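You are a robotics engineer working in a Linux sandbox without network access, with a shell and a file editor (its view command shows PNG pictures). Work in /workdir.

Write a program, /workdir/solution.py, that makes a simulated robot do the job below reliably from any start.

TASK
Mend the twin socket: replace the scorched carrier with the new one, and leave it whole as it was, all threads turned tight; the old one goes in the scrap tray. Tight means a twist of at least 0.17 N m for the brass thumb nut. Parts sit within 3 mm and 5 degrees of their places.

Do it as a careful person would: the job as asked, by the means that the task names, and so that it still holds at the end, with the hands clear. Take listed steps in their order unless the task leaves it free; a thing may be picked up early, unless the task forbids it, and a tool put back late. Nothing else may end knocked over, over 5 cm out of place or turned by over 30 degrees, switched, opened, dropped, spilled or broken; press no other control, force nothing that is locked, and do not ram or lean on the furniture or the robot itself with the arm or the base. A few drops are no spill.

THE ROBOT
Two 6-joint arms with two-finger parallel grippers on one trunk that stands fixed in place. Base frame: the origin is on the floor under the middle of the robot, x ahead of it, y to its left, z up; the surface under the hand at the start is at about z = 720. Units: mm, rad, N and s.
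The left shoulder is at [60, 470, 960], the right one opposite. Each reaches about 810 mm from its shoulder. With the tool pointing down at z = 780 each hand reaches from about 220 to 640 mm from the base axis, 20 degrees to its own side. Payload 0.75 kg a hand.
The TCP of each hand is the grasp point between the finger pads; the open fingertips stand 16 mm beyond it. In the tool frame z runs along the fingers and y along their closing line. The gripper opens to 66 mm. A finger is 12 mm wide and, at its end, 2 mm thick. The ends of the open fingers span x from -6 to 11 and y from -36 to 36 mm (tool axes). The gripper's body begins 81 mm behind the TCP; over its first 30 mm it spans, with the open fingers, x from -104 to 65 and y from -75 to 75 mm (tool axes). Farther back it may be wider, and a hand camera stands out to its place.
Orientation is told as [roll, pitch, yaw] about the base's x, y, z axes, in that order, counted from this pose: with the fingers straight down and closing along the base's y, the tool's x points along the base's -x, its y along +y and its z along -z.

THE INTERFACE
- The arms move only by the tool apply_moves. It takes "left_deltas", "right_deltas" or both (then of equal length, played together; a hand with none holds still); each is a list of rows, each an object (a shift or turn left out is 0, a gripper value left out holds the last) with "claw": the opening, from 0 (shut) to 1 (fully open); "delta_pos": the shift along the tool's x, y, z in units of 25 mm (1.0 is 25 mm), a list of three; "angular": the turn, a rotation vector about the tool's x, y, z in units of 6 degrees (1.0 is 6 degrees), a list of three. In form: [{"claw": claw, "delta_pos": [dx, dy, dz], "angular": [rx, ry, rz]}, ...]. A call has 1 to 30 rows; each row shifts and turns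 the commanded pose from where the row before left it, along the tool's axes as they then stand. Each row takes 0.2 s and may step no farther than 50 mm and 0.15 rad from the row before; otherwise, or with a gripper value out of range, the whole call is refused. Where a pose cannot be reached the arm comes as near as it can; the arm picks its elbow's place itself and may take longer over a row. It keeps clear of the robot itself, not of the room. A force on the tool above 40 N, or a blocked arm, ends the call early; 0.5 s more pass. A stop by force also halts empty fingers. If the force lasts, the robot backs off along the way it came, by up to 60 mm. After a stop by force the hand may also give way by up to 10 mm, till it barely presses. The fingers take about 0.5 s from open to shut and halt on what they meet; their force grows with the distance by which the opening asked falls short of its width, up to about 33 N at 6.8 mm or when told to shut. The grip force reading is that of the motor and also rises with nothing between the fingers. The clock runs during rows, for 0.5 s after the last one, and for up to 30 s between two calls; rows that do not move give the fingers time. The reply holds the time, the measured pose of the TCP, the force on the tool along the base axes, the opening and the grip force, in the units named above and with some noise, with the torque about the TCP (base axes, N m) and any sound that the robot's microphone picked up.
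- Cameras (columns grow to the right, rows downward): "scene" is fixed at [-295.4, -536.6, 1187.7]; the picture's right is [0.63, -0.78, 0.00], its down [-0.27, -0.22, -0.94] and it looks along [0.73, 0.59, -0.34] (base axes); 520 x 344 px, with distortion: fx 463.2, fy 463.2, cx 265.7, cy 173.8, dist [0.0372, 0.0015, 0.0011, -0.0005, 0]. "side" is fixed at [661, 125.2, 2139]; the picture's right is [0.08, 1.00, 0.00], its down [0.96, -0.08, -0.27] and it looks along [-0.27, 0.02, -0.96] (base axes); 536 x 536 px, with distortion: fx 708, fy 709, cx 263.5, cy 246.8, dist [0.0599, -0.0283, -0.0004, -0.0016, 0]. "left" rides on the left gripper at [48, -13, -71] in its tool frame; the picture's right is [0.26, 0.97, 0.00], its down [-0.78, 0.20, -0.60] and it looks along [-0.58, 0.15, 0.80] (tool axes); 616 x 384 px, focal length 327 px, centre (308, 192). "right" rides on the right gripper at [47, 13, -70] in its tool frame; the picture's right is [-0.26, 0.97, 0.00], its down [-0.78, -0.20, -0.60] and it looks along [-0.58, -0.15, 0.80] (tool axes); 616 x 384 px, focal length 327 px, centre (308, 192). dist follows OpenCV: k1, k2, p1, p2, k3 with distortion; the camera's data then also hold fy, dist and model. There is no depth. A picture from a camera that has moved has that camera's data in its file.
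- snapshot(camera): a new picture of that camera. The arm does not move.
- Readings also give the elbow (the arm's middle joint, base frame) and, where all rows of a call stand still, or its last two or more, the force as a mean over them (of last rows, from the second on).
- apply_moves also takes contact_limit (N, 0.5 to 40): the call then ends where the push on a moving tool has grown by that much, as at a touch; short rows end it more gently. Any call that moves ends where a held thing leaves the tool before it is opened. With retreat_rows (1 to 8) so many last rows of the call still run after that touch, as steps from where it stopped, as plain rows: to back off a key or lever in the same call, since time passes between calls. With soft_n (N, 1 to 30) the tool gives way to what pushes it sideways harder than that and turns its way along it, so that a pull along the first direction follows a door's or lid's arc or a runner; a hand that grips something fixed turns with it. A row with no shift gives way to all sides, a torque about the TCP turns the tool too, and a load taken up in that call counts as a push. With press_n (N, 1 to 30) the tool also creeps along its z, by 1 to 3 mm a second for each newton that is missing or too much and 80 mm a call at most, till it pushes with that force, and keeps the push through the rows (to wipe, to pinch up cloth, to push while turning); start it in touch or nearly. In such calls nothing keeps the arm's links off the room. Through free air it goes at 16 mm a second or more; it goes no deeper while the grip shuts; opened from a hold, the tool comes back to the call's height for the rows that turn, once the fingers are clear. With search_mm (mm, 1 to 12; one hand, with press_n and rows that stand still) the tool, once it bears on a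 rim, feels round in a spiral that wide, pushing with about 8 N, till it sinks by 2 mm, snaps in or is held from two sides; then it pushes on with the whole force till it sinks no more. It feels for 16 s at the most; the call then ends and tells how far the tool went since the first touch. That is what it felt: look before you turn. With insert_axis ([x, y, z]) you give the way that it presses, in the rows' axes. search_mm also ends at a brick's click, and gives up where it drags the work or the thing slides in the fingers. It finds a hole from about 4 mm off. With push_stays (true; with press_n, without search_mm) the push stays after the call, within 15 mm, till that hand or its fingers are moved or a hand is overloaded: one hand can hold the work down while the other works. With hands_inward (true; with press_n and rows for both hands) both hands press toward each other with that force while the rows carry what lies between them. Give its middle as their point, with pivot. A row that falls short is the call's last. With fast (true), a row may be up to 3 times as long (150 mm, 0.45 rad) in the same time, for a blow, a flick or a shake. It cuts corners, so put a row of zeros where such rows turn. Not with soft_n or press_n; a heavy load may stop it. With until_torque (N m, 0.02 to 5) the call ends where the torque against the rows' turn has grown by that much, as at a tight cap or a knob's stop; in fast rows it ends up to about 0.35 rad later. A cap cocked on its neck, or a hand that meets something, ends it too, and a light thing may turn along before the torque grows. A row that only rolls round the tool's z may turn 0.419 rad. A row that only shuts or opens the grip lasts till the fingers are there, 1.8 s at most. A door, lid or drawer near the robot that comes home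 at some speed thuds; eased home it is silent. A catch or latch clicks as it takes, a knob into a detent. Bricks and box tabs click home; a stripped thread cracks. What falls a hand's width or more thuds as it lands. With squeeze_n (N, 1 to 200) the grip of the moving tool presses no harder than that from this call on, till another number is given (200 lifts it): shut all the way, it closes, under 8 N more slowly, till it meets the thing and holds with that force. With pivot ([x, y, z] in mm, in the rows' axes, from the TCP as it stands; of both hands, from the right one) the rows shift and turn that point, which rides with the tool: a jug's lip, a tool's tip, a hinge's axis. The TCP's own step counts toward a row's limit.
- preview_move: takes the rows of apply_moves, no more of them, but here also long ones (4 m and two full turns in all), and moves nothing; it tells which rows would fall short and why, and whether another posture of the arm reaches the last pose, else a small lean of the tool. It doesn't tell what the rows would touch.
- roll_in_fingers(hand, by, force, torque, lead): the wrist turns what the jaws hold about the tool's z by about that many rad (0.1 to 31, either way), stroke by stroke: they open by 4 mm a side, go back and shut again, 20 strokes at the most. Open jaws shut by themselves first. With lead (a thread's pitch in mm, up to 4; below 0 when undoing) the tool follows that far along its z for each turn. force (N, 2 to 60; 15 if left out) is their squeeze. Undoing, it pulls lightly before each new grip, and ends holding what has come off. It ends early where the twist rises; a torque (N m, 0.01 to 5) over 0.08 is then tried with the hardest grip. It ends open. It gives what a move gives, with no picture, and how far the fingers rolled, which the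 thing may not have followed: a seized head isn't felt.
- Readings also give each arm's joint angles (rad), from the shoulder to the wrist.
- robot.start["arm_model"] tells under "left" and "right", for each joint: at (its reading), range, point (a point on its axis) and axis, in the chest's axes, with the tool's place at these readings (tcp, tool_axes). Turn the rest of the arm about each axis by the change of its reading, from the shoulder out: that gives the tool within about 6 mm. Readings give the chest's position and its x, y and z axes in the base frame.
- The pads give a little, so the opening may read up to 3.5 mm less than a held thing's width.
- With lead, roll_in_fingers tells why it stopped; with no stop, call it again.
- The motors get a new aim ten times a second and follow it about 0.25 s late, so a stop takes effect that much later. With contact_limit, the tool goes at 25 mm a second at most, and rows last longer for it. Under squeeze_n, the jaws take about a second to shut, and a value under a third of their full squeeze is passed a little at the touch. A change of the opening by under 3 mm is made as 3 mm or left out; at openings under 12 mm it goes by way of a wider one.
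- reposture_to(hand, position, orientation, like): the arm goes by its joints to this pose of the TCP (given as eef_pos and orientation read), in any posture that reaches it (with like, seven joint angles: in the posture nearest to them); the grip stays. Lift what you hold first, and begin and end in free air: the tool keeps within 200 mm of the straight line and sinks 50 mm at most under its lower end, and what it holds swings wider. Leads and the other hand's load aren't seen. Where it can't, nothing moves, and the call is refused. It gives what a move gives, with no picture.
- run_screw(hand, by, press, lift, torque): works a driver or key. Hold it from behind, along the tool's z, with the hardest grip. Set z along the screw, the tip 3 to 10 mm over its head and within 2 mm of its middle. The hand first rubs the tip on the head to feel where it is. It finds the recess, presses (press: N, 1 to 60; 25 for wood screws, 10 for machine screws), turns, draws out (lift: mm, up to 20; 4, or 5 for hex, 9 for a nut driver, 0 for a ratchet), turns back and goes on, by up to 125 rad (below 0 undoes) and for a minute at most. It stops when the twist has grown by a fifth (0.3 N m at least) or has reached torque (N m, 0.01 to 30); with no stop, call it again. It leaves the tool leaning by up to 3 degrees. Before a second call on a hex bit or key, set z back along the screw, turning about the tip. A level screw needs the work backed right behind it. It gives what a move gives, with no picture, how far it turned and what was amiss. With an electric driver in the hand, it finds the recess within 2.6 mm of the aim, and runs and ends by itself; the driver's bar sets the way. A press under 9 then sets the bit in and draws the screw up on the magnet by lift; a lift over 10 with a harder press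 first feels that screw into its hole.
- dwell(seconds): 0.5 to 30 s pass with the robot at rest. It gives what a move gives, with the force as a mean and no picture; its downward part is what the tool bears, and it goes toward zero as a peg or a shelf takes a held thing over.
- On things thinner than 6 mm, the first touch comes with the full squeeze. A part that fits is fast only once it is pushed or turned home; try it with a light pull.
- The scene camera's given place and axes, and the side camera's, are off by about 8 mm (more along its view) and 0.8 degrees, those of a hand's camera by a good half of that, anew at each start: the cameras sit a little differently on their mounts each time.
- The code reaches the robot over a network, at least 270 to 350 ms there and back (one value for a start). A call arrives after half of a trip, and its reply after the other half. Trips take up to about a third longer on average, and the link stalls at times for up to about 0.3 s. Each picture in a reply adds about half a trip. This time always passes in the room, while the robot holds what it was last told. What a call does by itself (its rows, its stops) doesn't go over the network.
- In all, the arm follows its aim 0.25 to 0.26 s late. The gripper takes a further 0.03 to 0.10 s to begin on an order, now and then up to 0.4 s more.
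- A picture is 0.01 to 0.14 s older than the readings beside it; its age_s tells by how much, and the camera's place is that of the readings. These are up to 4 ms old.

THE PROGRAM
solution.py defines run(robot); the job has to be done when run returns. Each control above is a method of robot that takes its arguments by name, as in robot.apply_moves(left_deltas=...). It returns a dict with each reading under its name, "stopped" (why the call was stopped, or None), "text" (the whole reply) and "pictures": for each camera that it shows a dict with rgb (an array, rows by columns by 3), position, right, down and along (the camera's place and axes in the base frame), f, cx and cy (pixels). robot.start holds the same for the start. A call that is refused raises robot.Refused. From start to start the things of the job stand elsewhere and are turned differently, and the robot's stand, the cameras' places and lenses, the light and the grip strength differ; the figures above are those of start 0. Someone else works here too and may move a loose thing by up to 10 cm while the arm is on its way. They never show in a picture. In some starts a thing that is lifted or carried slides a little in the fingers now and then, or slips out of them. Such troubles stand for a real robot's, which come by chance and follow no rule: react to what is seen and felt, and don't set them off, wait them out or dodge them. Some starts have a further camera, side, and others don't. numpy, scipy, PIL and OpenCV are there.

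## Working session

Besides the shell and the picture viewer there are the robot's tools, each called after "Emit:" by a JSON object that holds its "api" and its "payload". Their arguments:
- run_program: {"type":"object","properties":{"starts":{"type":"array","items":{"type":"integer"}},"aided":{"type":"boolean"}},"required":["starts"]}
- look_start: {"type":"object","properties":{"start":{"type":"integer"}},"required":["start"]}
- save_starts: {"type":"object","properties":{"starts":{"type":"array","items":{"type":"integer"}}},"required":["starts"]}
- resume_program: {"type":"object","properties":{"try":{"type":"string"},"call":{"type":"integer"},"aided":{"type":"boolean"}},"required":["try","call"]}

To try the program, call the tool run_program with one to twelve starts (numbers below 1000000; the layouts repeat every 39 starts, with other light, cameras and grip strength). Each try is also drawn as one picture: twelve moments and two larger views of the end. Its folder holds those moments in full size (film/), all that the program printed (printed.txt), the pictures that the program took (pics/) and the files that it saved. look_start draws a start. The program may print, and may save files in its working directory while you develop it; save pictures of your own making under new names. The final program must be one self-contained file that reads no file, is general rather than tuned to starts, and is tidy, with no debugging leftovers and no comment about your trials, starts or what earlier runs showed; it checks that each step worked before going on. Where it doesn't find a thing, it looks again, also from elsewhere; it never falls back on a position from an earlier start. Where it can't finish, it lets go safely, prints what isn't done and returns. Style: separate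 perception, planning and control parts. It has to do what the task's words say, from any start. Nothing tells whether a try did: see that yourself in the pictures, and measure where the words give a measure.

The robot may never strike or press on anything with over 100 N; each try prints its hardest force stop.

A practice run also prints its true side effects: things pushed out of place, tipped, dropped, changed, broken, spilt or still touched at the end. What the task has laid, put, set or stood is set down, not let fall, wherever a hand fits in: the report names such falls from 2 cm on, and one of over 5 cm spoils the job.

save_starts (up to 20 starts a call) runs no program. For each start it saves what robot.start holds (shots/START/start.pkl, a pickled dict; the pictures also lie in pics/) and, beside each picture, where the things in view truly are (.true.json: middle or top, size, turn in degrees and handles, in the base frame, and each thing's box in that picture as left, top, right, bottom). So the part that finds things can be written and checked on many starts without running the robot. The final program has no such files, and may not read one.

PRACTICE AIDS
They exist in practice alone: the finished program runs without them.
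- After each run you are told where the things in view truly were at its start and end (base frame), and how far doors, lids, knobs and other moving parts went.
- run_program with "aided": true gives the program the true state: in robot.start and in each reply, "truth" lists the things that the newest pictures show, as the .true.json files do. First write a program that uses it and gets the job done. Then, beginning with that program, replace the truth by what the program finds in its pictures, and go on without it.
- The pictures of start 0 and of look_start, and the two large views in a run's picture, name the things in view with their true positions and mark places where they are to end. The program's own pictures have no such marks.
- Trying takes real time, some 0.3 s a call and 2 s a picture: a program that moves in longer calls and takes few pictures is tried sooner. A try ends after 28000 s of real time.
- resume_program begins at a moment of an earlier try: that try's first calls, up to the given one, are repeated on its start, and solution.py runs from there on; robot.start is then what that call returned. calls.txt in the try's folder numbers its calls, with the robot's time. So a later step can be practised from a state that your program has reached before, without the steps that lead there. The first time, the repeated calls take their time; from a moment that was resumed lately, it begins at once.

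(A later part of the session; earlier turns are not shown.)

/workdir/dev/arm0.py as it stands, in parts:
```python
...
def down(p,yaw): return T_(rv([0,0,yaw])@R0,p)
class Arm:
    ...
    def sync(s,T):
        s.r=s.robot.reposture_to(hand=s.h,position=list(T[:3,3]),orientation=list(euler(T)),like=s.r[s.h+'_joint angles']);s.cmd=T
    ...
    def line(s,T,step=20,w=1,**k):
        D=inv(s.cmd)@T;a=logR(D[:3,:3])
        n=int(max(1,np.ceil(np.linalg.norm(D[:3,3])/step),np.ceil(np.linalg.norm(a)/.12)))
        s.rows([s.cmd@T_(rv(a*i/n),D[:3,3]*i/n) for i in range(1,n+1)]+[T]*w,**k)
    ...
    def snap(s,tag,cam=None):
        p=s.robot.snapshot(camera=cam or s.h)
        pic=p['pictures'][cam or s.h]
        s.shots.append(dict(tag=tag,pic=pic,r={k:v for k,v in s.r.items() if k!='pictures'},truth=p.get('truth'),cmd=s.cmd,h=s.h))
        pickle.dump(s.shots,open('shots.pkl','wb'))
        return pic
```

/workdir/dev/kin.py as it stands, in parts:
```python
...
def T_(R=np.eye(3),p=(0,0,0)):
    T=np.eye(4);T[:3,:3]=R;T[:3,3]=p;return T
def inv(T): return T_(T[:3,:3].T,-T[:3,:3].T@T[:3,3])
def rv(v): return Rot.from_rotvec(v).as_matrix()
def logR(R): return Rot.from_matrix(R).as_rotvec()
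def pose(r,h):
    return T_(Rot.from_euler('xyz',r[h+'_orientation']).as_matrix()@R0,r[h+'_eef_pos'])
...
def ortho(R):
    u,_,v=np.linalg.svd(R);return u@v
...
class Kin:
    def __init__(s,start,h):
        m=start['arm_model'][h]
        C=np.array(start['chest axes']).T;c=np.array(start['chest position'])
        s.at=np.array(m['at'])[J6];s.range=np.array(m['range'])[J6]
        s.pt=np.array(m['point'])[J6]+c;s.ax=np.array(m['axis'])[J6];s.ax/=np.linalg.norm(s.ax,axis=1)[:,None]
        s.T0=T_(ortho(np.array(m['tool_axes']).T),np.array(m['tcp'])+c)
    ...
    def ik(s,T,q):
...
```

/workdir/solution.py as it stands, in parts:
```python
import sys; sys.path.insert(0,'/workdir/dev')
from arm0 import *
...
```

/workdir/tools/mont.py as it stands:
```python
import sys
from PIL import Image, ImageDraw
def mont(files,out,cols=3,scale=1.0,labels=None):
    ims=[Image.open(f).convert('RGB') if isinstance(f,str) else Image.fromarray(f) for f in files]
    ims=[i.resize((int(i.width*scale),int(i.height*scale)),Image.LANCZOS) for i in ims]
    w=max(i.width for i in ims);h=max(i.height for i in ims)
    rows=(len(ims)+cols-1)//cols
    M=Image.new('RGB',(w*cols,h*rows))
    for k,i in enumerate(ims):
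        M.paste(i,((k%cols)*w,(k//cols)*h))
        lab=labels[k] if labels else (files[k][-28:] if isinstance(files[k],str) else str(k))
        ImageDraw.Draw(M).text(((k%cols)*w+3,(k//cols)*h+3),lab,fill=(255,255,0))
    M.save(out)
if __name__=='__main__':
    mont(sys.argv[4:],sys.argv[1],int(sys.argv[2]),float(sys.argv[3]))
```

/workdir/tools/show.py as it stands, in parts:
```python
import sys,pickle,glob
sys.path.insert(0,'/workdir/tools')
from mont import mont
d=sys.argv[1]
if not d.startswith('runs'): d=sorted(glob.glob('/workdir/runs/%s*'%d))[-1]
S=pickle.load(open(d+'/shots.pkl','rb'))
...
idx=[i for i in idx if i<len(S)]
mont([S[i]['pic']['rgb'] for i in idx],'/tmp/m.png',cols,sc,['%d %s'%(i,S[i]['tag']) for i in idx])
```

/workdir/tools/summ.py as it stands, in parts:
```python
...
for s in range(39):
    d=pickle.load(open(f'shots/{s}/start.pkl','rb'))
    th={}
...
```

```bash
cd /workdir; cat > dev/vis.py <<'E'
from kin import *
import cv2
from scipy.ndimage import map_coordinates

# colour channels in which a thing stands out from what lies around it
WOOD, WHITE, BRASS, DARK, GREEN, LIGHT = range(6)
CHANNELS = np.array([[1, -1, 0], [0, 0, .6], [.25, .5, -.75], [-.2, -.2, -.2], [-1, 1, 0], [.2, .2, .2]], np.float32)

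def apply(T, P): return np.asarray(P) @ T[:3, :3].T + T[:3, 3]
def unit(v): return v / (np.linalg.norm(v, axis=-1, keepdims=True) + 1e-12)

class View:
    def __init__(self, pic):
        self.rgb = np.asarray(pic['rgb'], np.float32)
        self.h, self.w = self.rgb.shape[:2]
        self.f = np.array([pic['f'], pic.get('fy', pic['f'])])
        self.c = np.array([pic['cx'], pic['cy']])
        self.dist = pic.get('dist')
        self.pose = T_(ortho(np.array([pic['right'], pic['down'], pic['along']], float).T), pic['position'])
        self.planes = cv2.GaussianBlur(self.rgb, (0, 0), .7) @ CHANNELS.T
        self.blind = np.zeros((self.h, self.w), bool)
        self._grad = {}
    def project(self, P):
        x = P[..., :2] / np.maximum(P[..., 2:], 5.)
        if self.dist is not None:
            k1, k2, p1, p2, _ = self.dist
            r2 = np.minimum((x * x).sum(-1, keepdims=True), 1.5)
            x = x * (1 + k1 * r2 + k2 * r2 * r2)
        return x * self.f + self.c
    def sees(self, uv, margin=3):
        u, v = uv[..., 0], uv[..., 1]
        ok = (u > margin) & (v > margin) & (u < self.w - 1 - margin) & (v < self.h - 1 - margin)
        return ok & ~self.blind[np.clip(v + .5, 0, self.h - 1).astype(int), np.clip(u + .5, 0, self.w - 1).astype(int)]
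    def gradient(self, blur):
        if blur not in self._grad:
            g = [cv2.GaussianBlur(np.ascontiguousarray(self.planes[..., k]), (0, 0), blur) for k in range(len(CHANNELS))]
            self._grad[blur] = np.array([[cv2.Sobel(p, -1, 1, 0), cv2.Sobel(p, -1, 0, 1)] for p in g]).transpose(0, 2, 3, 1) * (blur / 8)
        return self._grad[blur]

class Shape:
    """edges(eye) gives points, tangents and outward directions; hides() tells which points it covers."""
    channel = None; weight = 1.; step = 3.; solid = True
    def __init__(self, at=np.eye(4), **k):
        self.at = at if np.shape(at) == (4, 4) else T_(p=at)
        self.__dict__.update(k)

def segment(a, b, out, step):
    a, b = np.asarray(a, float), np.asarray(b, float)
    n = max(2, int(np.linalg.norm(b - a) / step))
    P = a + (b - a) * ((np.arange(n) + .5) / n)[:, None]
    return P, np.tile(unit(b - a), (n, 1)), np.tile(np.asarray(out, float), (n, 1))

def joined(parts):
    if not parts: return np.zeros((0, 3)), np.zeros((0, 3)), np.zeros((0, 3))
    return [np.concatenate(x) for x in zip(*parts)]

class Box(Shape):
    r = 0.; crease = False; foot = True
    def edges(self, eye):
        half = np.array(self.size) / 2 - self.r
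        parts = []
        for a in range(3):
            b, c = (a + 1) % 3, (a + 2) % 3
            for sb in (-1, 1):
                for sc in (-1, 1):
                    mid = np.zeros(3); mid[b] = sb * half[b]; mid[c] = sc * half[c]
                    fb, fc = sb * (eye - mid)[b] > 0, sc * (eye - mid)[c] > 0
                    top = mid[2] > 0
                    if fb == fc and not (fb and top and self.crease): continue
                    if mid[2] < 0 and not self.foot: continue
                    t = np.eye(3)[a]
                    out = unit(np.cross(t, eye - mid))
                    out *= np.sign(out @ (np.sign(mid) * [1, 1, 0] if fb == fc else np.sign(mid)) + 1e-9)
                    mid = mid + out * self.r
                    parts.append(segment(mid - t * (half[a] - .7), mid + t * (half[a] - .7), out, self.step))
        return joined(parts)
    def hides(self, P, eye):
        half = np.array(self.size) / 2 - (.35 * self.r + .25)
        d = eye - P
        d = np.where(np.abs(d) < 1e-9, 1e-9, d)
        t1, t2 = (-half - P) / d, (half - P) / d
        return np.maximum(np.minimum(t1, t2).max(1), 0) < np.minimum(np.maximum(t1, t2).min(1), 1)

class Cylinder(Shape):
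    """Stands on its origin."""
    ends = True
    def edges(self, eye):
        R, H = self.radius, self.height
        n = max(12, int(2 * np.pi * R / self.step))
        a = (np.arange(n) + .5) * 2 * np.pi / n
        o = np.c_[np.cos(a), np.sin(a), 0 * a]; t = np.c_[-o[:, 1], o[:, 0], 0 * a]
        near = o @ eye > R
        parts = []
        if self.ends:
            parts += [((o * R + [0, 0, H])[~near], t[~near], o[~near]), ((o * R)[near], t[near], o[near])]
        d = np.hypot(*eye[:2])
        if d > R * 1.2:
            for s in (-1, 1):
                b = np.arctan2(eye[1], eye[0]) + s * np.arccos(R / d)
                o = np.array([np.cos(b), np.sin(b), 0])
                parts.append(segment(o * R, o * R + [0, 0, H], o, self.step))
        return joined(parts)
    def hides(self, P, eye):
        d = eye - P
        dz = np.where(np.abs(d[:, 2]) < 1e-9, 1e-9, d[:, 2])
        t1, t2 = (.2 - P[:, 2]) / dz, (self.height - .2 - P[:, 2]) / dz
        lo, hi = np.maximum(np.minimum(t1, t2), 0), np.minimum(np.maximum(t1, t2), 1)
        t = np.clip(-(P[:, :2] * d[:, :2]).sum(1) / ((d[:, :2] ** 2).sum(1) + 1e-9), lo, hi)
        return (lo < hi) & (np.linalg.norm(P[:, :2] + d[:, :2] * t[:, None], axis=1) < self.radius - .2)

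class Ring(Shape):
    solid = False; n = 12
    def edges(self, eye):
        a = (np.arange(self.n) + .5) * 2 * np.pi / self.n
        o = np.c_[np.cos(a), np.sin(a), 0 * a]
        return o * self.radius, np.c_[-o[:, 1], o[:, 0], 0 * a], o

class Line(Shape):
    solid = False
    def edges(self, eye):
        return segment(self.a, self.b, self.out, self.step)

def moved(shapes, T, **k):
    return [type(s)(**{**s.__dict__, 'at': T @ s.at, **k}) for s in shapes]

class Outline:
    """The edge points of a model that a camera would see at the pose T (model in camera)."""
    def __init__(self, view, model, T, blockers=(), margin=3):
        eye = inv(T)[:3, 3]
        rows = []
        for i, s in enumerate(model):
            if s.channel is None: continue
            P, t, o = s.edges(apply(inv(s.at), eye))
            R = s.at[:3, :3]
            rows.append(np.c_[apply(s.at, P), t @ R.T, o @ R.T, np.tile([s.channel, s.weight, i], (len(P), 1))])
        A = np.concatenate(rows)
        keep = apply(T, A[:, :3])[:, 2] > 15
        for i, s in enumerate(list(model) + moved(blockers, inv(T))):
            if s.solid:
                L = inv(s.at)
                keep &= ~(s.hides(apply(L, A[:, :3]), apply(L, eye)) & (A[:, 11] != i) & (A[:, 11] >= 0) & ~self._exempt(model, A, i))
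        if margin is not None:
            keep &= view.sees(view.project(apply(T, A[:, :3])), margin)
        A = A[keep]
        self.P, self.channel, self.weight, self.shape = A[:, :3], A[:, 9].astype(int), A[:, 10], A[:, 11].astype(int)
        self.uv = view.project(apply(T, self.P))
        t = unit(view.project(apply(T, self.P + .1 * A[:, 3:6])) - self.uv)
        n = np.c_[-t[:, 1], t[:, 0]]
        self.n = n * np.sign(((view.project(apply(T, self.P + .1 * A[:, 6:9])) - self.uv) * n).sum(1, keepdims=True) + 1e-12)
    @staticmethod
    def _exempt(model, A, i):
        if i >= len(model): return np.zeros(len(A), bool)
        on = np.array([getattr(s, 'on', None) is not None and s.on == getattr(model[i], 'name', '') for s in model])
        return on[A[:, 11].astype(int)]

def edge_peaks(view, O, reach, keep=3):
    """Offsets along each normal at which the picture has a fitting edge, and how clear each is."""
    s = np.arange(-reach - 1.5, reach + 2.)
    t = np.c_[-O.n[:, 1], O.n[:, 0]]
    prof = 0
    for side in (-1.2, 0, 1.2):
        xy = (O.uv + side * t)[:, None] + O.n[:, None] * s[None, :, None]
        prof = prof + map_coordinates(view.planes, [xy[..., 1], xy[..., 0], np.broadcast_to(O.channel[:, None], xy.shape[:2])], order=1, mode='nearest') / 3
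    g = prof[:, :-1] - prof[:, 1:]
    a, b, c = g[:, :-2], g[:, 1:-1], g[:, 2:]
    at = s[1:-2] + .5 + np.clip(.5 * (a - c) / np.minimum(a - 2 * b + c, -1e-6), -.5, .5)
    strength = np.where((b > a) & (b >= c) & (b > 0) & view.sees(O.uv[:, None] + O.n[:, None] * at[..., None], 1), b, 0)
    best = np.argsort(-strength, axis=1)[:, :keep]
    at, strength = np.take_along_axis(at, best, 1), np.take_along_axis(strength, best, 1)
    return at, strength ** 2 / (strength ** 2 + 2.5 ** 2) * (strength / (strength[:, :1] + 1e-6)) ** .5

def nudged(T, x, pivot=np.zeros(3)):
    """T shifted by x[:3] and turned by x[3:] about the pivot, all in the model's axes."""
    R = rv(x[3:])
    return T @ T_(R, x[:3] + pivot - R @ pivot)

def offset(T0, T, pivot=np.zeros(3)):
    D = inv(T0) @ T
    return np.r_[apply(D, pivot) - pivot, logR(D[:3, :3])]

class Fit: pass

def refine(view, model, T, prior, spread, blockers=(), pivot=np.zeros(3), scales=(5, 3, 1.8, 1.2, .9), swell=.6):
    """Fits the model's edges to the picture, starting at T; prior and spread say what was expected."""
    info0 = np.diag(1 / np.r_[spread, swell, swell] ** 2)
    grow = np.zeros(2)
    fit = Fit(); fit.T = T; fit.score = fit.share = 0.; fit.count = 0; fit.cov = np.diag(np.square(spread)); fit.O = None
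    for sigma in scales:
        O = Outline(view, model, T, blockers)
        if len(O.P) < 8: return fit
        at, clear = edge_peaks(view, O, int(2.5 * sigma + 2))
        G = np.c_[(O.channel == WHITE) * 1. + (O.channel == LIGHT) - (O.channel == DARK), (O.channel == BRASS) * 1.]
        for _ in range(3):
            Pc = apply(T, O.P)
            pred = ((view.project(Pc) - O.uv) * O.n).sum(1) + G @ grow
            d = at - pred[:, None]
            like = clear * np.exp(-.5 * (d / sigma) ** 2)
            w = like / (like.sum(1, keepdims=True) + .15)
            nf = O.n * view.f / Pc[:, 2:]
            dP = np.c_[nf, -(nf * Pc[:, :2]).sum(1) / Pc[:, 2]] @ T[:3, :3]
            J = np.c_[dP, np.cross(O.P - pivot, dP), G]
            k = O.weight / (4 * sigma ** 2)
            H = (J * (w.sum(1) * k)[:, None]).T @ J + info0
            x = np.linalg.solve(H, J.T @ ((w * d).sum(1) * k) - info0 @ np.r_[offset(prior, T, pivot), grow])
            T = nudged(T, x[:6], pivot); grow += x[6:]
    hit = (clear * np.exp(-.5 * (d / 1.2) ** 2)).max(1)
    fit.T, fit.O, fit.hit, fit.grow, fit.count = T, O, hit, grow, len(hit)
    fit.resid = (w * d).sum(1) / (w.sum(1) + 1e-6)
    fit.share = (hit * O.weight).sum() / O.weight.sum()
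    fit.score = ((hit - .25) * O.weight).sum() - .5 * np.sum((offset(prior, T, pivot) / spread) ** 2)
    fit.cov = np.linalg.inv(H)[:6, :6]
    return fit

def guesses(view, model, prior, spread, blockers, pivot, count=3, tries=2500):
    """A few distinct poses near the prior whose outlines lie best on the picture's edges."""
    O = Outline(view, model, prior, blockers, margin=-60)
    if len(O.P) < 8: return []
    rng = np.random.default_rng(0)
    pick = rng.permutation(len(O.P))[:160]
    P, n, ch, wt = O.P[pick] - pivot, O.n[pick], O.channel[pick], O.weight[pick]
    def rate(X, blur):
        Q = np.einsum('kij,nj->kni', Rot.from_rotvec(X[:, 3:]).as_matrix(), P) + (X[:, None, :3] + pivot)
        uv = view.project(apply(prior, Q))
        u, v = np.clip(uv[..., 0] + .5, 0, view.w - 1).astype(int), np.clip(uv[..., 1] + .5, 0, view.h - 1).astype(int)
        g = np.maximum(-(view.gradient(blur)[ch, v, u] * n).sum(-1), 0)
        return ((g / (g + 6) - .12) * view.sees(uv, 1) * wt).sum(1) - .15 * ((X / spread) ** 2).sum(1)
    X = rng.normal(size=(tries, 6)) * spread * rng.uniform(.3, 1.3, (tries, 1))
    for blur, jitter in ((6, .3), (4, .18), (2.5, .1), (2.5, 0)):
        X = X[np.argsort(-rate(X, blur))[:40]]
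        if jitter: X = np.r_[X, np.repeat(X, 20, 0) + rng.normal(size=(800, 6)) * spread * jitter * rng.uniform(.2, 1, (800, 1))]
    out, seen = [], []
    for x in X:
        T = nudged(prior, x, pivot); uv = view.project(apply(T, P + pivot))
        if all(np.abs(((uv - s) * n).sum(1)).mean() > 2.5 for s in seen):
            out.append(T); seen.append(uv)
        if len(out) == count: break
    return out

def locate(view, model, prior, spread, blockers=(), pivot=np.zeros(3), **k):
    spread = np.asarray(spread, float); pivot = np.asarray(pivot, float)
    starts = [prior] + guesses(view, model, prior, spread, blockers, pivot)
    return max((refine(view, model, T, prior, spread, blockers, pivot, **k) for T in starts), key=lambda f: f.score)

def sig(xy, z, tilt, yaw): return np.r_[xy, xy, z, np.radians([tilt, tilt, yaw])]

def draw(view, fits, scale=1):
    im = cv2.resize(view.rgb.astype(np.uint8), None, fx=scale, fy=scale, interpolation=cv2.INTER_CUBIC)
    m = cv2.resize(view.blind.astype(np.uint8), None, fx=scale, fy=scale, interpolation=cv2.INTER_NEAREST) > 0
    im[m, 2] = np.minimum(im[m, 2].astype(int) + 50, 255)
    for f in fits:
        if f is None or f.O is None: continue
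        for uv, h in zip(view.project(apply(f.T, f.O.P)), f.hit):
            x, y = ((uv + .5) * scale).astype(int)
            im[y:y + 1 + (scale > 1), x:x + 1 + (scale > 1)] = (0, 200, 255) if h > .4 else (255, 0, 255)
    return im
E
cat > /tmp/f1.py <<'E'
import pickle,sys
sys.path.insert(0,'dev');sys.path.insert(0,'tools')
from vis import *
from mont import mont
from scipy.optimize import least_squares
np.set_printoptions(precision=2,suppress=True,linewidth=200)
def fingers(v,w):
    M=[]
    for s in (-1,1):
        m=lambda x,y,z:np.array([x,s*(y+w/2),z])
        M+=[Line(a=m(v[0],v[1],14),b=m(v[2],v[3],-14),out=[1,s,0],channel=DARK,step=1.),
            Line(a=m(4,v[4],v[5]),b=m(-4,v[6],v[7]),out=[0,-s*.3,1],channel=DARK,step=.6),
            Line(a=m(v[8],v[9],14),b=m(v[10],v[11],-14),out=[-1,-s,0],channel=DARK,step=1.)]
    return M
v=np.array([5.5,3,11.7,14,0,16,0,16,-5.5,0,-13.4,2.5])
data=[]
for s in range(39):
    d=pickle.load(open(f'shots/{s}/start.pkl','rb'))
    for h in ('left','right'):
        V=View(d['pictures'][h]);data.append([(s,h),V,inv(V.pose)@pose(d,h),d[h+'_gripper_width']])
S=pickle.load(open('runs/006_start7/shots.pkl','rb'))
for i in (1,2,3):
    V=View(S[i]['pic']);data.append([(7,'left'),V,inv(V.pose)@pose(S[i]['r'],'left'),S[i]['r']['left_gripper_width']])
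keys=list(dict.fromkeys(d[0] for d in data))
prior={};cur={}
for k,V,T,w in data: prior.setdefault(k,T)
sp=sig(3,3,.35,.35)
for it in range(3):
    obs=[];fits=[]
    for k,V,T,w in data:
        piv=inv(prior[k])[:3,3]
        f=locate(V,fingers(v,w),prior[k],sp,pivot=piv,swell=.3) if k not in cur else refine(V,fingers(v,w),cur[k],prior[k],sp,pivot=piv,scales=(3,2,1.5),swell=.3)
        cur.setdefault(k,f.T);fits.append(f)
        O=Outline(V,fingers(v,w),f.T);at,cl=edge_peaks(V,O,5,1);ok=cl[:,0]>.5
        obs.append((k,V,w,O.shape[ok],(O.uv+O.n*at)[ok]))
    def res(x):
        r=[]
        for k,V,w,sh,uv in obs:
            i=keys.index(k);piv=inv(prior[k])[:3,3];T=nudged(prior[k],x[12+6*i:18+6*i]*sp,piv)
            M=fingers(x[:12],w);a=V.project(apply(T,[m.a for m in M]))[sh];b=V.project(apply(T,[m.b for m in M]))[sh]
            t=unit(b-a);d=uv-a;r.append((t[:,0]*d[:,1]-t[:,1]*d[:,0])/1.5)
        return np.r_[np.concatenate(r),x[12:],(x[:12]-v)/5]
    x0=np.r_[v,np.concatenate([offset(prior[k],cur[k],inv(prior[k])[:3,3])/sp for k in keys])]
    from scipy.sparse import lil_matrix
    n=sum(len(o[3]) for o in obs);A=lil_matrix((n+len(x0),len(x0)));r0=0
    for o in obs:
        i=keys.index(o[0]);A[r0:r0+len(o[3]),:12]=1;A[r0:r0+len(o[3]),12+6*i:18+6*i]=1;r0+=len(o[3])
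    for j in range(len(x0)-12):A[n+j,12+j]=1
    for j in range(12):A[n+len(x0)-12+j,j]=1
    from scipy.optimize._numdiff import approx_derivative
    x=x0
    for _ in range(5):
        r=res(x);J=approx_derivative(res,x,sparsity=A,method='2-point',abs_step=1e-4).toarray();W=np.ones(len(r));W[:n]=1/(1+(r[:n]/.7)**2)
        x=x-np.linalg.solve((J.T*W)@J,J.T@(W*r))
    v=x[:12];X=x[12:].reshape(-1,6)*sp
    for i,k in enumerate(keys):cur[k]=nudged(prior[k],X[i],inv(prior[k])[:3,3])
    X[:,3:]=np.degrees(X[:,3:])
    print(v,'mean',X[::2].mean(0),X[1::2].mean(0),'sd',X.std(0),np.median(np.abs(r[:n]))*1.5,np.sort([f.share for f in fits])[:8])
print(X[keys.index((7,'left'))]);print(np.abs(X).max(0))
idx=[0,1,2,3,4,5,78,79,80]
mont([draw(data[i][1],[fits[i]]) for i in idx],'/tmp/m.png',3,1)
E
time python3 /tmp/f1.py
```

```text
[  8.13   3.25  13.9   14.92   0.01  16.86  -0.12  16.61  -3.14   0.21 -12.98   2.86] mean [-0.1   0.08  0.52  0.06  0.01 -0.  ] [ 0.17 -0.38 -0.52  0.03 -0.01 -0.04] sd [4.28 2.33 4.45 0.18 0.16 0.24] 0.09175941245846209 [0.71 0.74 0.79 0.8  0.8  0.8  0.81 0.82]
[  8.17   3.27  13.93  14.96  -0.08  16.9    0.04  16.3   -3.1    0.21 -12.96   2.87] mean [-0.14  0.09  0.51  0.07  0.01 -0.01] [ 0.14 -0.38 -0.53  0.03 -0.01 -0.03] sd [4.28 2.33 4.43 0.19 0.15 0.23] 0.09228570925008128 [0.8  0.8  0.81 0.83 0.84 0.85 0.86 0.86]
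[  8.18   3.26  13.93  14.97  -0.09  16.92   0.06  16.26  -3.1    0.21 -12.96   2.87] mean [-0.14  0.09  0.51  0.07  0.01 -0.01] [ 0.14 -0.38 -0.53  0.03 -0.01 -0.03] sd [4.28 2.33 4.43 0.19 0.15 0.23] 0.08965812887403857 [0.8  0.81 0.82 0.84 0.84 0.85 0.85 0.86]
[ 1.16 -1.18 -1.88  0.36 -0.28 -0.16]
[10.91  6.55  9.56  0.58  0.34  0.65]
real	0m20.900s
user	0m19.877s
sys	0m3.229s
```

View /tmp/m.png

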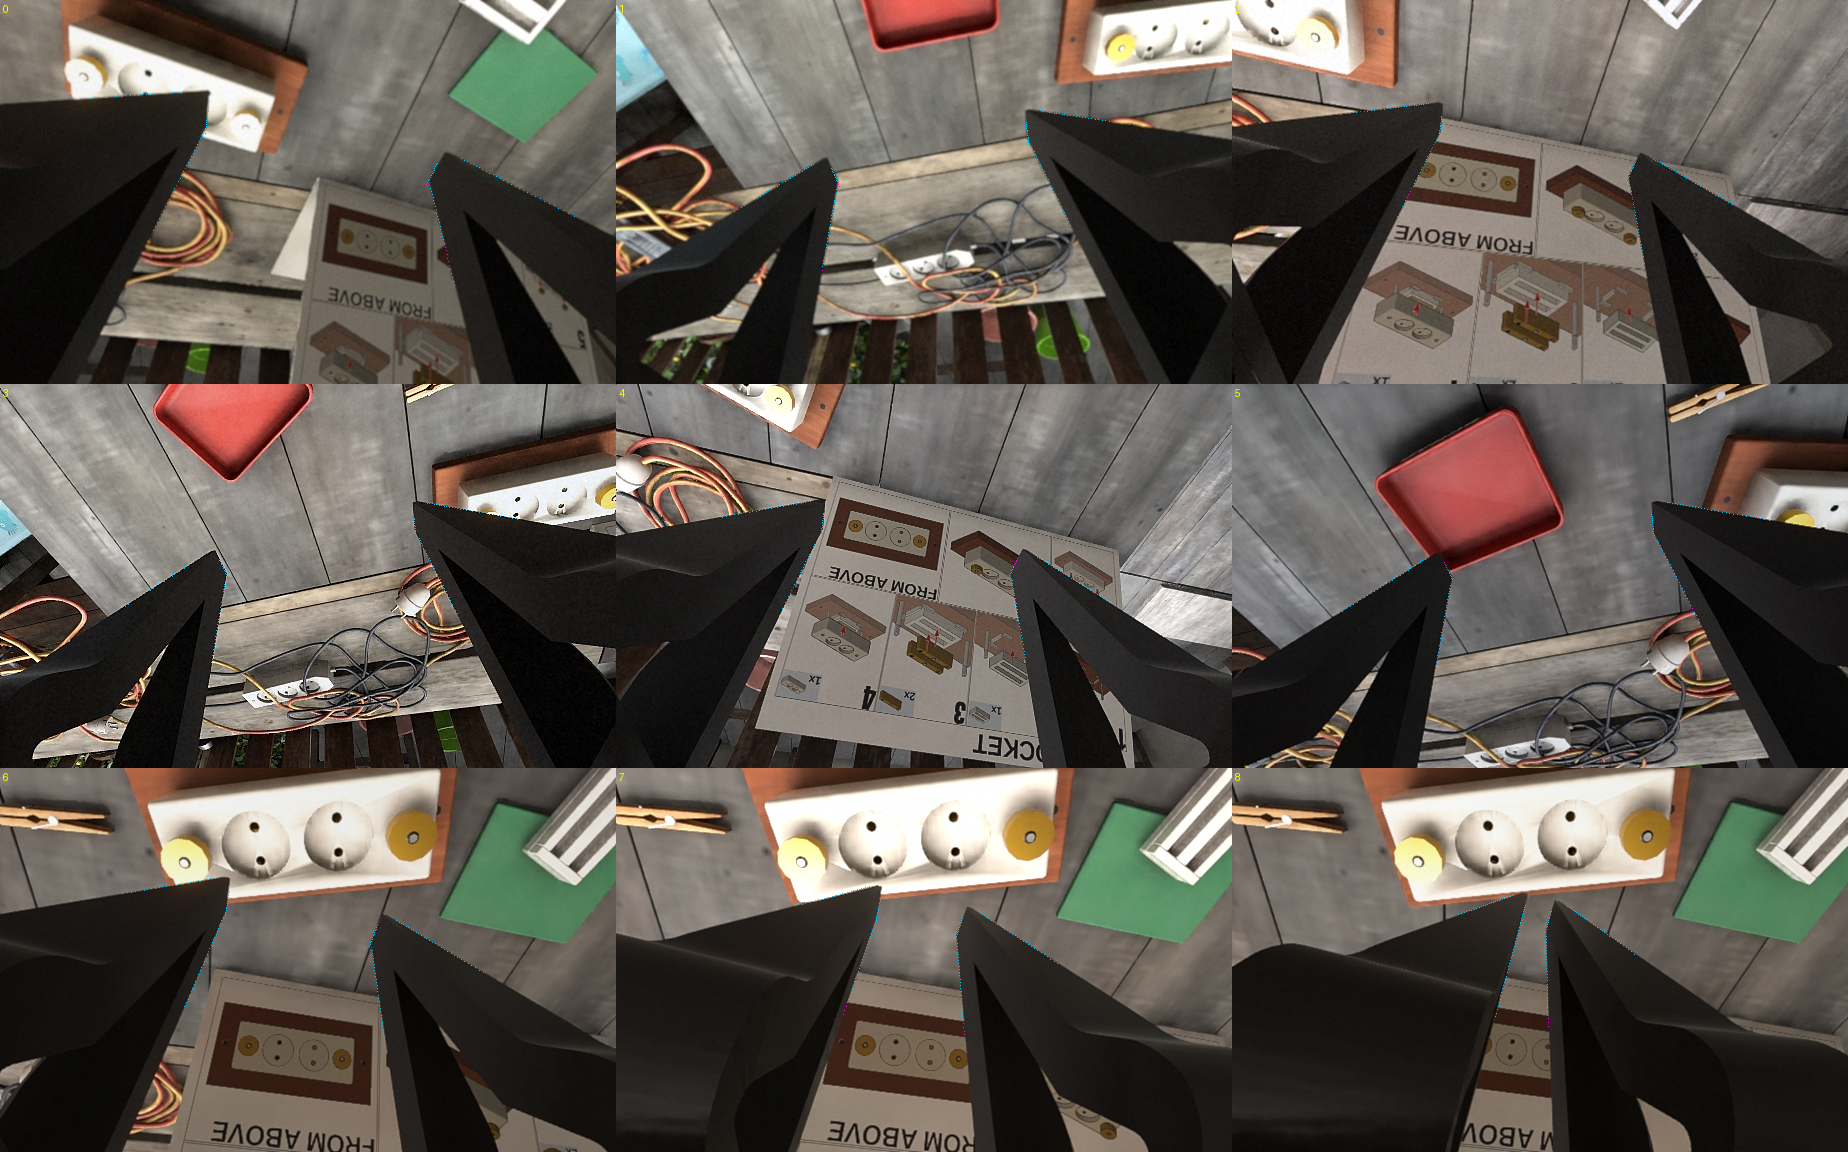

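```bash
cd /workdir; cat > dev/models.py <<'E'
from vis import *
def fingers(w):
    M = []
    for s in (-1, 1):
        m = lambda x, y, z: np.array([x, s * (y + w / 2), z])
        M += [Line(a=m(8.18, 3.26, 14), b=m(13.93, 14.97, -14), out=[1, s, 0], channel=DARK, step=1.),
              Line(a=m(6, -.13, 17.08), b=m(-2, .02, 16.42), out=[0, -s * .3, 1], channel=DARK, step=.6),
              Line(a=m(-3.1, .21, 14), b=m(-12.96, 2.87, -14), out=[-1, -s, 0], channel=DARK, step=1.)]
    return M
FINGER_HULLS = [[(7.6, 0, 17.2), (7.6, 2.2, 17.2), (-2.3, 0, 16.4), (18.5, 24.3, -36), (-20.7, 5, -36), (-20, 24, -36), (15, 5, -36)],
                [(24, 0, -47), (24, 22, -47), (15, 32, -45), (-20, 32, -45), (-20, 3, -45), (20, 0, -55), (20, 30, -55)]]
def mask_fingers(view, tool, w):
    """tool: the tool's pose in the camera."""
    m = np.zeros((view.h, view.w), np.uint8)
    for s in (-1, 1):
        for hull in FINGER_HULLS:
            P = (np.array(hull, float) + [0, w / 2, 0]) * [1, s, 1]
            cv2.fillConvexPoly(m, cv2.convexHull(np.round(view.project(apply(tool, P))).astype(np.int32)), 1)
    view.blind = cv2.dilate(m, np.ones((7, 7), np.uint8)) > 0
def fit_mount(V, r, h):
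    T = inv(V.pose) @ pose(r, h)
    return locate(V, fingers(r[h + '_gripper_width']), T, sig(4.5, 4.5, .25, .25), pivot=inv(T)[:3, 3], swell=.3)
E
cat > tools/calib.py <<'E'
import sys;sys.path.insert(0,'/workdir/dev');sys.path.insert(0,'/workdir/tools')
from models import *
from mont import mont
import pickle
from scipy.spatial import cKDTree
np.set_printoptions(precision=2,suppress=True,linewidth=200)
def calibrate(build,par,free,data,spread,iters=3,psd=2.,first=None):
    """data: list of dict(V,prior,blockers,kw). build(par,**kw)->model"""
    par=dict(par);p0=dict(par)
    for it in range(iters):
        for d in data:
            M=build(par,**d.get('kw',{}))
            if 'T' not in d: f=locate(d['V'],M,d['prior'],first if first is not None else spread,d.get('blockers',()),d.get('pivot',(0,0,0)))
            else: f=refine(d['V'],M,d['T'],d['T'],spread,d.get('blockers',()),scales=(2.5,1.5,1))
            d['T']=f.T;d['fit']=f
        if not free: break
        H=np.eye(len(free))/psd**2;g=-np.array([par[k]-p0[k] for k in free])/psd**2
        for d in data:
            V=d['V'];kw=d.get('kw',{});O=Outline(V,build(par,**kw),d['T'],d.get('blockers',()))
            at,cl=edge_peaks(V,O,4);like=cl*np.exp(-.5*(at/(2.5 if it<iters-2 else 1.3))**2);j=like.argmax(1);w=like.max(1)*O.weight;a=at[np.arange(len(j)),j]
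            def shift(p,T):
                Q=Outline(V,build(p,**kw),T,(),margin=-50);t=cKDTree(np.c_[Q.uv,Q.shape*1e3,Q.n*20]);dist,i=t.query(np.c_[O.uv,O.shape*1e3,O.n*20])
                return np.where(dist<15,((Q.uv[i]-O.uv)*Q.n[i]).sum(1),0)
            J=[np.clip(shift({**par,k:par[k]+.05},d['T'])/.05,-8,8) for k in free]
            e=np.r_[[.05]*3,[5e-4]*3]
            Jp=[((V.project(apply(nudged(d['T'],np.eye(6)[k]*e[k]),O.P))-O.uv)*O.n).sum(1)/e[k] for k in range(6)]
            A=np.array(J+Jp).T;Hh=(A.T*w)@A/2;gg=A.T@(w*a)/2;n=len(free)
            Hh[n:,n:]+=np.diag(1/spread**2);K=Hh[:n,n:]@np.linalg.inv(Hh[n:,n:])
            H+=Hh[:n,:n]-K@Hh[n:,:n];g+=gg[:n]-K@gg[n:]
        x=np.linalg.solve(H,g)
        for k,dx in zip(free,x):par[k]+=dx
    if free: print({k:(round(float(par[k]),2),round(float(s),2)) for k,s in zip(free,np.sqrt(np.diag(np.linalg.inv(H))))})
    return par
def load(run,mount_idx=0):
    import glob
    S=pickle.load(open(sorted(glob.glob('/workdir/runs/%s*'%run))[-1]+'/shots.pkl','rb'))
    mt={}
    for s in S:
        s['V']=V=View(s['pic']);h=s['h']
        if h not in mt: mt[h]=fit_mount(V,s['r'],h).T
        s['tool']=mt[h];mask_fingers(V,mt[h],s['r'][h+'_gripper_width'])
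        s['read']=pose(s['r'],h)
    return S
def tpose(t,dz=0): return T_(rv([0,0,np.radians(t['yaw'])]),np.array(t['centre'])+[0,0,dz])
E
cat > /tmp/f2.py <<'E'
import sys;sys.path.insert(0,'tools')
from calib import *
S=load('006')
def build(p):
    M=[Box((0,0,-10),size=(200,100,20),r=p['br'],channel=WOOD,step=5,name='block'),Box((0,0,20),size=(p['cl'],p['cw'],40),r=p['cr'],channel=WHITE,step=4,name='cover')]
    for s in (-1,1):
        M+=[Cylinder((s*p['nx'],0,40),radius=p['nr'],height=p['nh'],channel=BRASS,step=2.5),Ring((s*p['sx'],0,0),radius=p['sr'],channel=DARK,n=8)]
        for t in (-1,1): M.append(Ring((s*p['hx'],t*p['hy'],p['hz']),radius=p['hr'],channel=DARK,on='cover'))
    return M
par=dict(br=2,cl=152,cw=58,cr=2.5,nx=60,nr=12.3,nh=13,sx=88,sr=3,hx=22,hy=9.5,hz=34,hr=2.7)
B=tpose([t for t in S[0]['truth'] if t['name']=='socket block'][0],-17)
data=[dict(V=s['V'],prior=s['tool']@inv(s['read'])@B,s=s,pivot=(0,0,40)) for s in S[:14]]
par=calibrate(build,par,list(par),data,sig(5,5,3,3),iters=6,first=sig(8,6,3,4))
for d in data:
    s=d['s'];true=B@inv(d['T'])@s['tool'];print(s['tag'],'%.2f'%d['fit'].share,true[:3,3]-s['read'][:3,3],np.degrees(logR(true[:3,:3]@s['read'][:3,:3].T)),d['fit'].grow,np.sqrt(np.diag(d['fit'].cov))*[1,1,1,57,57,57])
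mont([draw(d['V'],[d['fit']]) for d in [data[i] for i in (0,2,4,6,7,8,9,10,11,12,13)]],'/tmp/m.png',3,1)
E
time python3 /tmp/f2.py
```

```text
{'br': (4.09, 0.39), 'cl': (153.75, 0.32), 'cw': (59.03, 0.17), 'cr': (6.09, 0.37), 'nx': (60.77, 0.13), 'nr': (11.88, 0.05), 'nh': (11.56, 0.2), 'sx': (89.18, 0.22), 'sr': (2.67, 0.12), 'hx': (23.24, 0.06), 'hy': (9.59, 0.04), 'hz': (30.79, 0.18), 'hr': (2.6, 0.03)}
w66 0.90 [-2.7  -0.7   0.35] [-0.91  0.35 -3.52] [0.14 0.1 ] [0.14 0.18 0.39 0.27 0.25 0.14]
w45 0.88 [-2.57 -0.64  0.3 ] [-0.97  0.47 -3.51] [0.15 0.05] [0.13 0.19 0.38 0.29 0.24 0.15]
w25 0.86 [-2.49 -0.82  0.17] [-0.93  0.45 -3.47] [0.19 0.01] [0.13 0.19 0.38 0.29 0.23 0.15]
w8 0.88 [-2.69 -0.9   0.27] [-0.92  0.45 -3.52] [0.15 0.08] [0.13 0.19 0.37 0.27 0.23 0.14]
w0 0.88 [-2.56 -0.84  0.22] [-0.92  0.42 -3.39] [0.13 0.09] [0.13 0.18 0.37 0.27 0.23 0.14]
w66 0.90 [-2.81 -0.58  0.31] [-1.02  0.45 -3.49] [0.15 0.06] [0.13 0.18 0.38 0.27 0.24 0.14]
a 0.75 [-2.99 -0.97 -0.03] [-0.64 -0.13 -3.25] [ 0.08 -0.03] [0.12 0.2  0.27 0.34 0.22 0.15]
b 0.93 [-1.81  0.83  0.39] [-0.96  0.   -3.44] [-0.21 -0.14] [0.39 0.15 0.59 0.25 0.47 0.17]
c 0.90 [-1.65  1.26 -0.12] [-1.09 -0.06 -3.28] [-0.31 -0.15] [0.27 0.11 0.32 0.19 0.28 0.12]
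n1 0.81 [-2.21  1.24 -0.86] [-1.26 -0.33 -3.25] [-0.13 -0.29] [0.24 0.1  0.27 0.18 0.18 0.09]
n2 0.90 [-0.97  0.5   0.32] [-0.66  0.31 -3.37] [-0.12  0.33] [0.33 0.34 0.68 0.23 0.34 0.32]
n2b 0.85 [-1.27 -1.28 -1.03] [-0.27  0.16 -3.24] [-0.03 -0.26] [0.13 0.13 0.24 0.24 0.18 0.11]
n1b 0.89 [-3.39  0.37 -0.29] [-1.02 -0.33 -3.37] [-0.07  0.16] [0.13 0.27 0.32 0.4  0.23 0.19]
d 0.92 [-0.13 -1.15 -0.07] [-1.31  0.72 -3.24] [-0.27 -0.46] [0.3  0.12 0.4  0.2  0.35 0.13]
real	0m8.307s
user	0m7.908s
sys	0m0.553s
```

View /tmp/m.png

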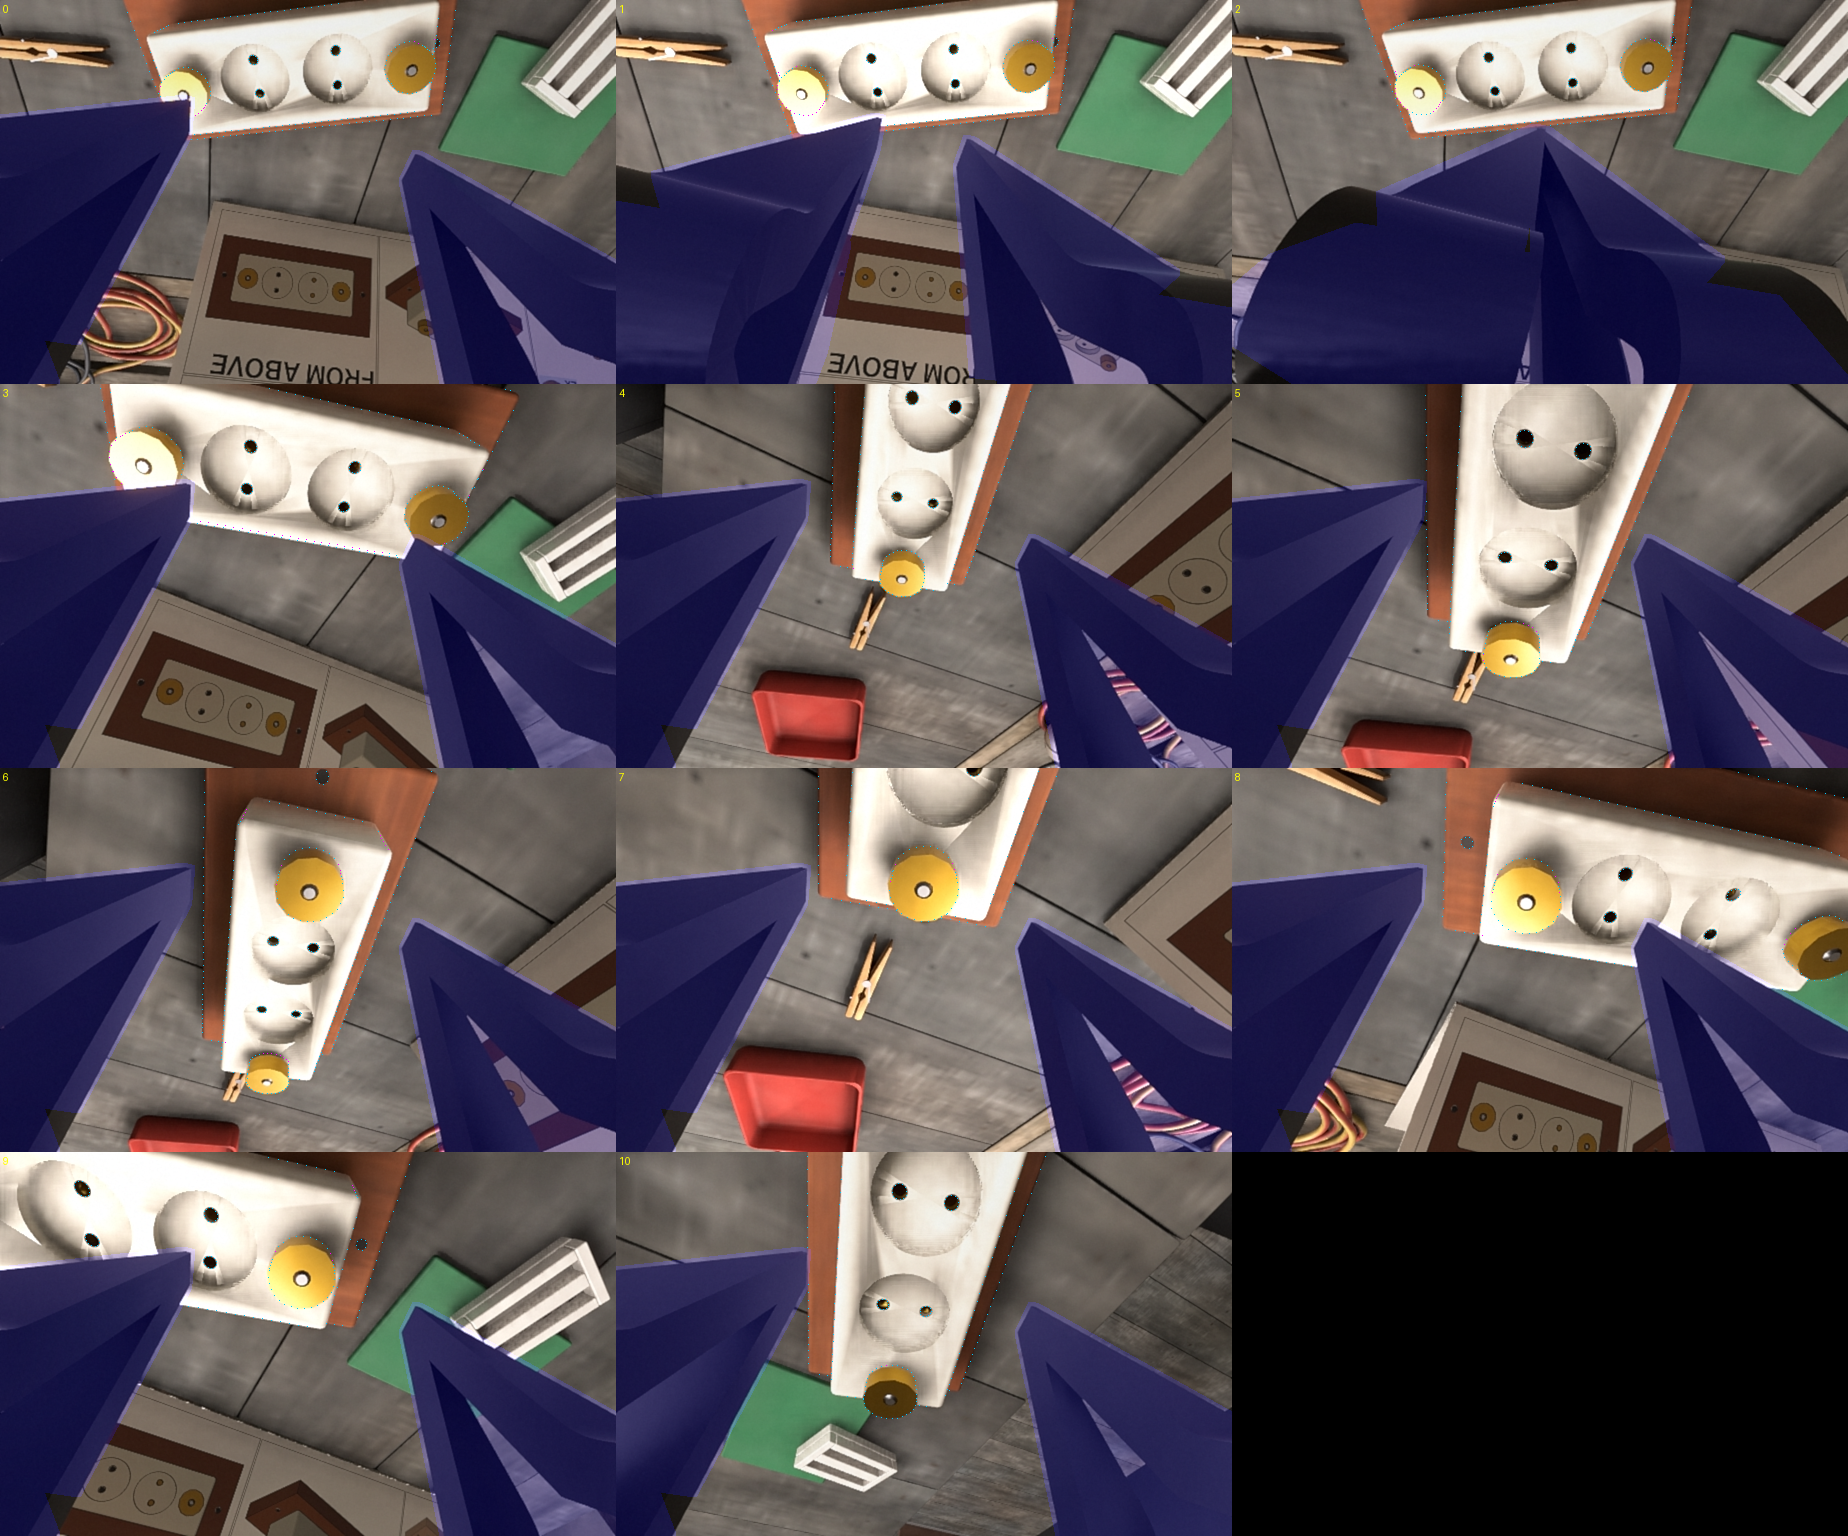

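```bash
cd /workdir; cat > solution.py <<'E'
import sys; sys.path.insert(0,'/workdir/dev')
from arm0 import *
def run(robot):
    A=Arm(robot,'left');L=[]
    T0=down([381,194,850],np.radians(-73));A.sync(T0);A.line(T0,w=10)
    q0=A.K.ik(T0,A.q)
    rad=np.array([321,-276,0.]);rad/=np.linalg.norm(rad);tan=np.array([-rad[1],rad[0],0]);Z=np.array([0,0,1.]);B=np.array([rad,tan,Z])
    def log(tag): L.append((tag,B@(A.cmd[:3,3]-T0[:3,3]),B@(A.T[:3,3]-T0[:3,3]),(A.K.ik(A.cmd,A.q)-q0)*1e3,(A.K.ik(A.T,A.q)-q0)*1e3,(A.q-q0)*1e3,B@A.r['left_ft_force']))
    log('0')
    for name,d,st in (('tan',tan,.4),('rad',rad,.5),('z',Z,1.)):
        for k in list(range(1,16))+list(range(14,-6,-1)):
            A.rows([T_(T0[:3,:3],T0[:3,3]+d*k*st)]);log(name)
        A.line(T0)
    pickle.dump(L,open('log.pkl','wb'))
E
```

```text
(no output)
```

Emit:
{"api": "run_program", "payload": {"starts": [7]}}

```text
start 7: the program ran to its end; ended at 120 s after 110 calls; force stops 0; side effects: none; picture: runs/007_start7/film.png
truly, at the start (base frame, mm): socket block middle [381.0, 194.0, 757.0], turned -73.0 degrees; new carrier middle [344.0, 386.0, 734.0], turned -21.0 degrees; socket cover middle [381.0, 194.0, 760.0], turned -73.0 degrees; contact bar middle [390.0, 197.0, 758.0], turned -73.0 degrees; brass thumb nut middle [364.0, 252.0, 786.0], turned -73.0 degrees; brass thumb nut middle [398.0, 137.0, 786.0], turned -73.0 degrees; scrap tray top [413.0, -138.0, 724.0], turned -72.0 degrees; spares board middle [392.0, 383.0, 723.0], turned -92.0 degrees; clothes peg middle [410.0, 30.0, 725.0], turned -85.0 degrees; scrap tray middle [413.0, -138.0, 734.0], turned -72.0 degrees; leaflet middle [626.0, 345.0, 853.0], turned -93.0 degrees; tape drawer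 middle [403.0, 331.0, 606.0], slid to 0.0 (shut 0.0, open 260.0); cream plug of the power strip middle [685.0, -35.0, 743.0], turned -139.0 degrees; tool drawer middle [403.0, -206.0, 606.0], slid to 0.0 (shut 0.0, open 260.0)
truly, at the end (base frame, mm): socket block middle [381.0, 194.0, 757.0], turned -73.0 degrees; new carrier middle [344.0, 386.0, 734.0], turned -21.0 degrees; socket cover middle [381.0, 194.0, 760.0], turned -73.0 degrees; contact bar middle [390.0, 197.0, 758.0], turned -73.0 degrees; brass thumb nut middle [364.0, 252.0, 786.0], turned -73.0 degrees; brass thumb nut middle [398.0, 137.0, 786.0], turned -73.0 degrees; scrap tray top [413.0, -138.0, 724.0], turned -72.0 degrees; clothes peg middle [410.0, 30.0, 725.0], turned -85.0 degrees; spares board middle [392.0, 383.0, 723.0], turned -92.0 degrees; tape drawer middle [403.0, 331.0, 606.0], slid to 0.0 (shut 0.0, open 260.0); scrap tray middle [413.0, -138.0, 734.0], turned -72.0 degrees; leaflet middle [626.0, 345.0, 853.0], turned -93.0 degrees; cream plug of the power strip middle [685.0, -35.0, 743.0], turned -139.0 degrees; tool drawer middle [403.0, -206.0, 606.0], slid to 0.0 (shut 0.0, open 260.0)
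truly, parts that move: tape drawer slides from 0 (shut) to 260 (open) mm: 0 at the start, 0 to 0 on the way, 0 at the end; tool drawer slides from 0 (shut) to 260 (open) mm: 0 at the start, 0 to 0 on the way, 0 at the end
```

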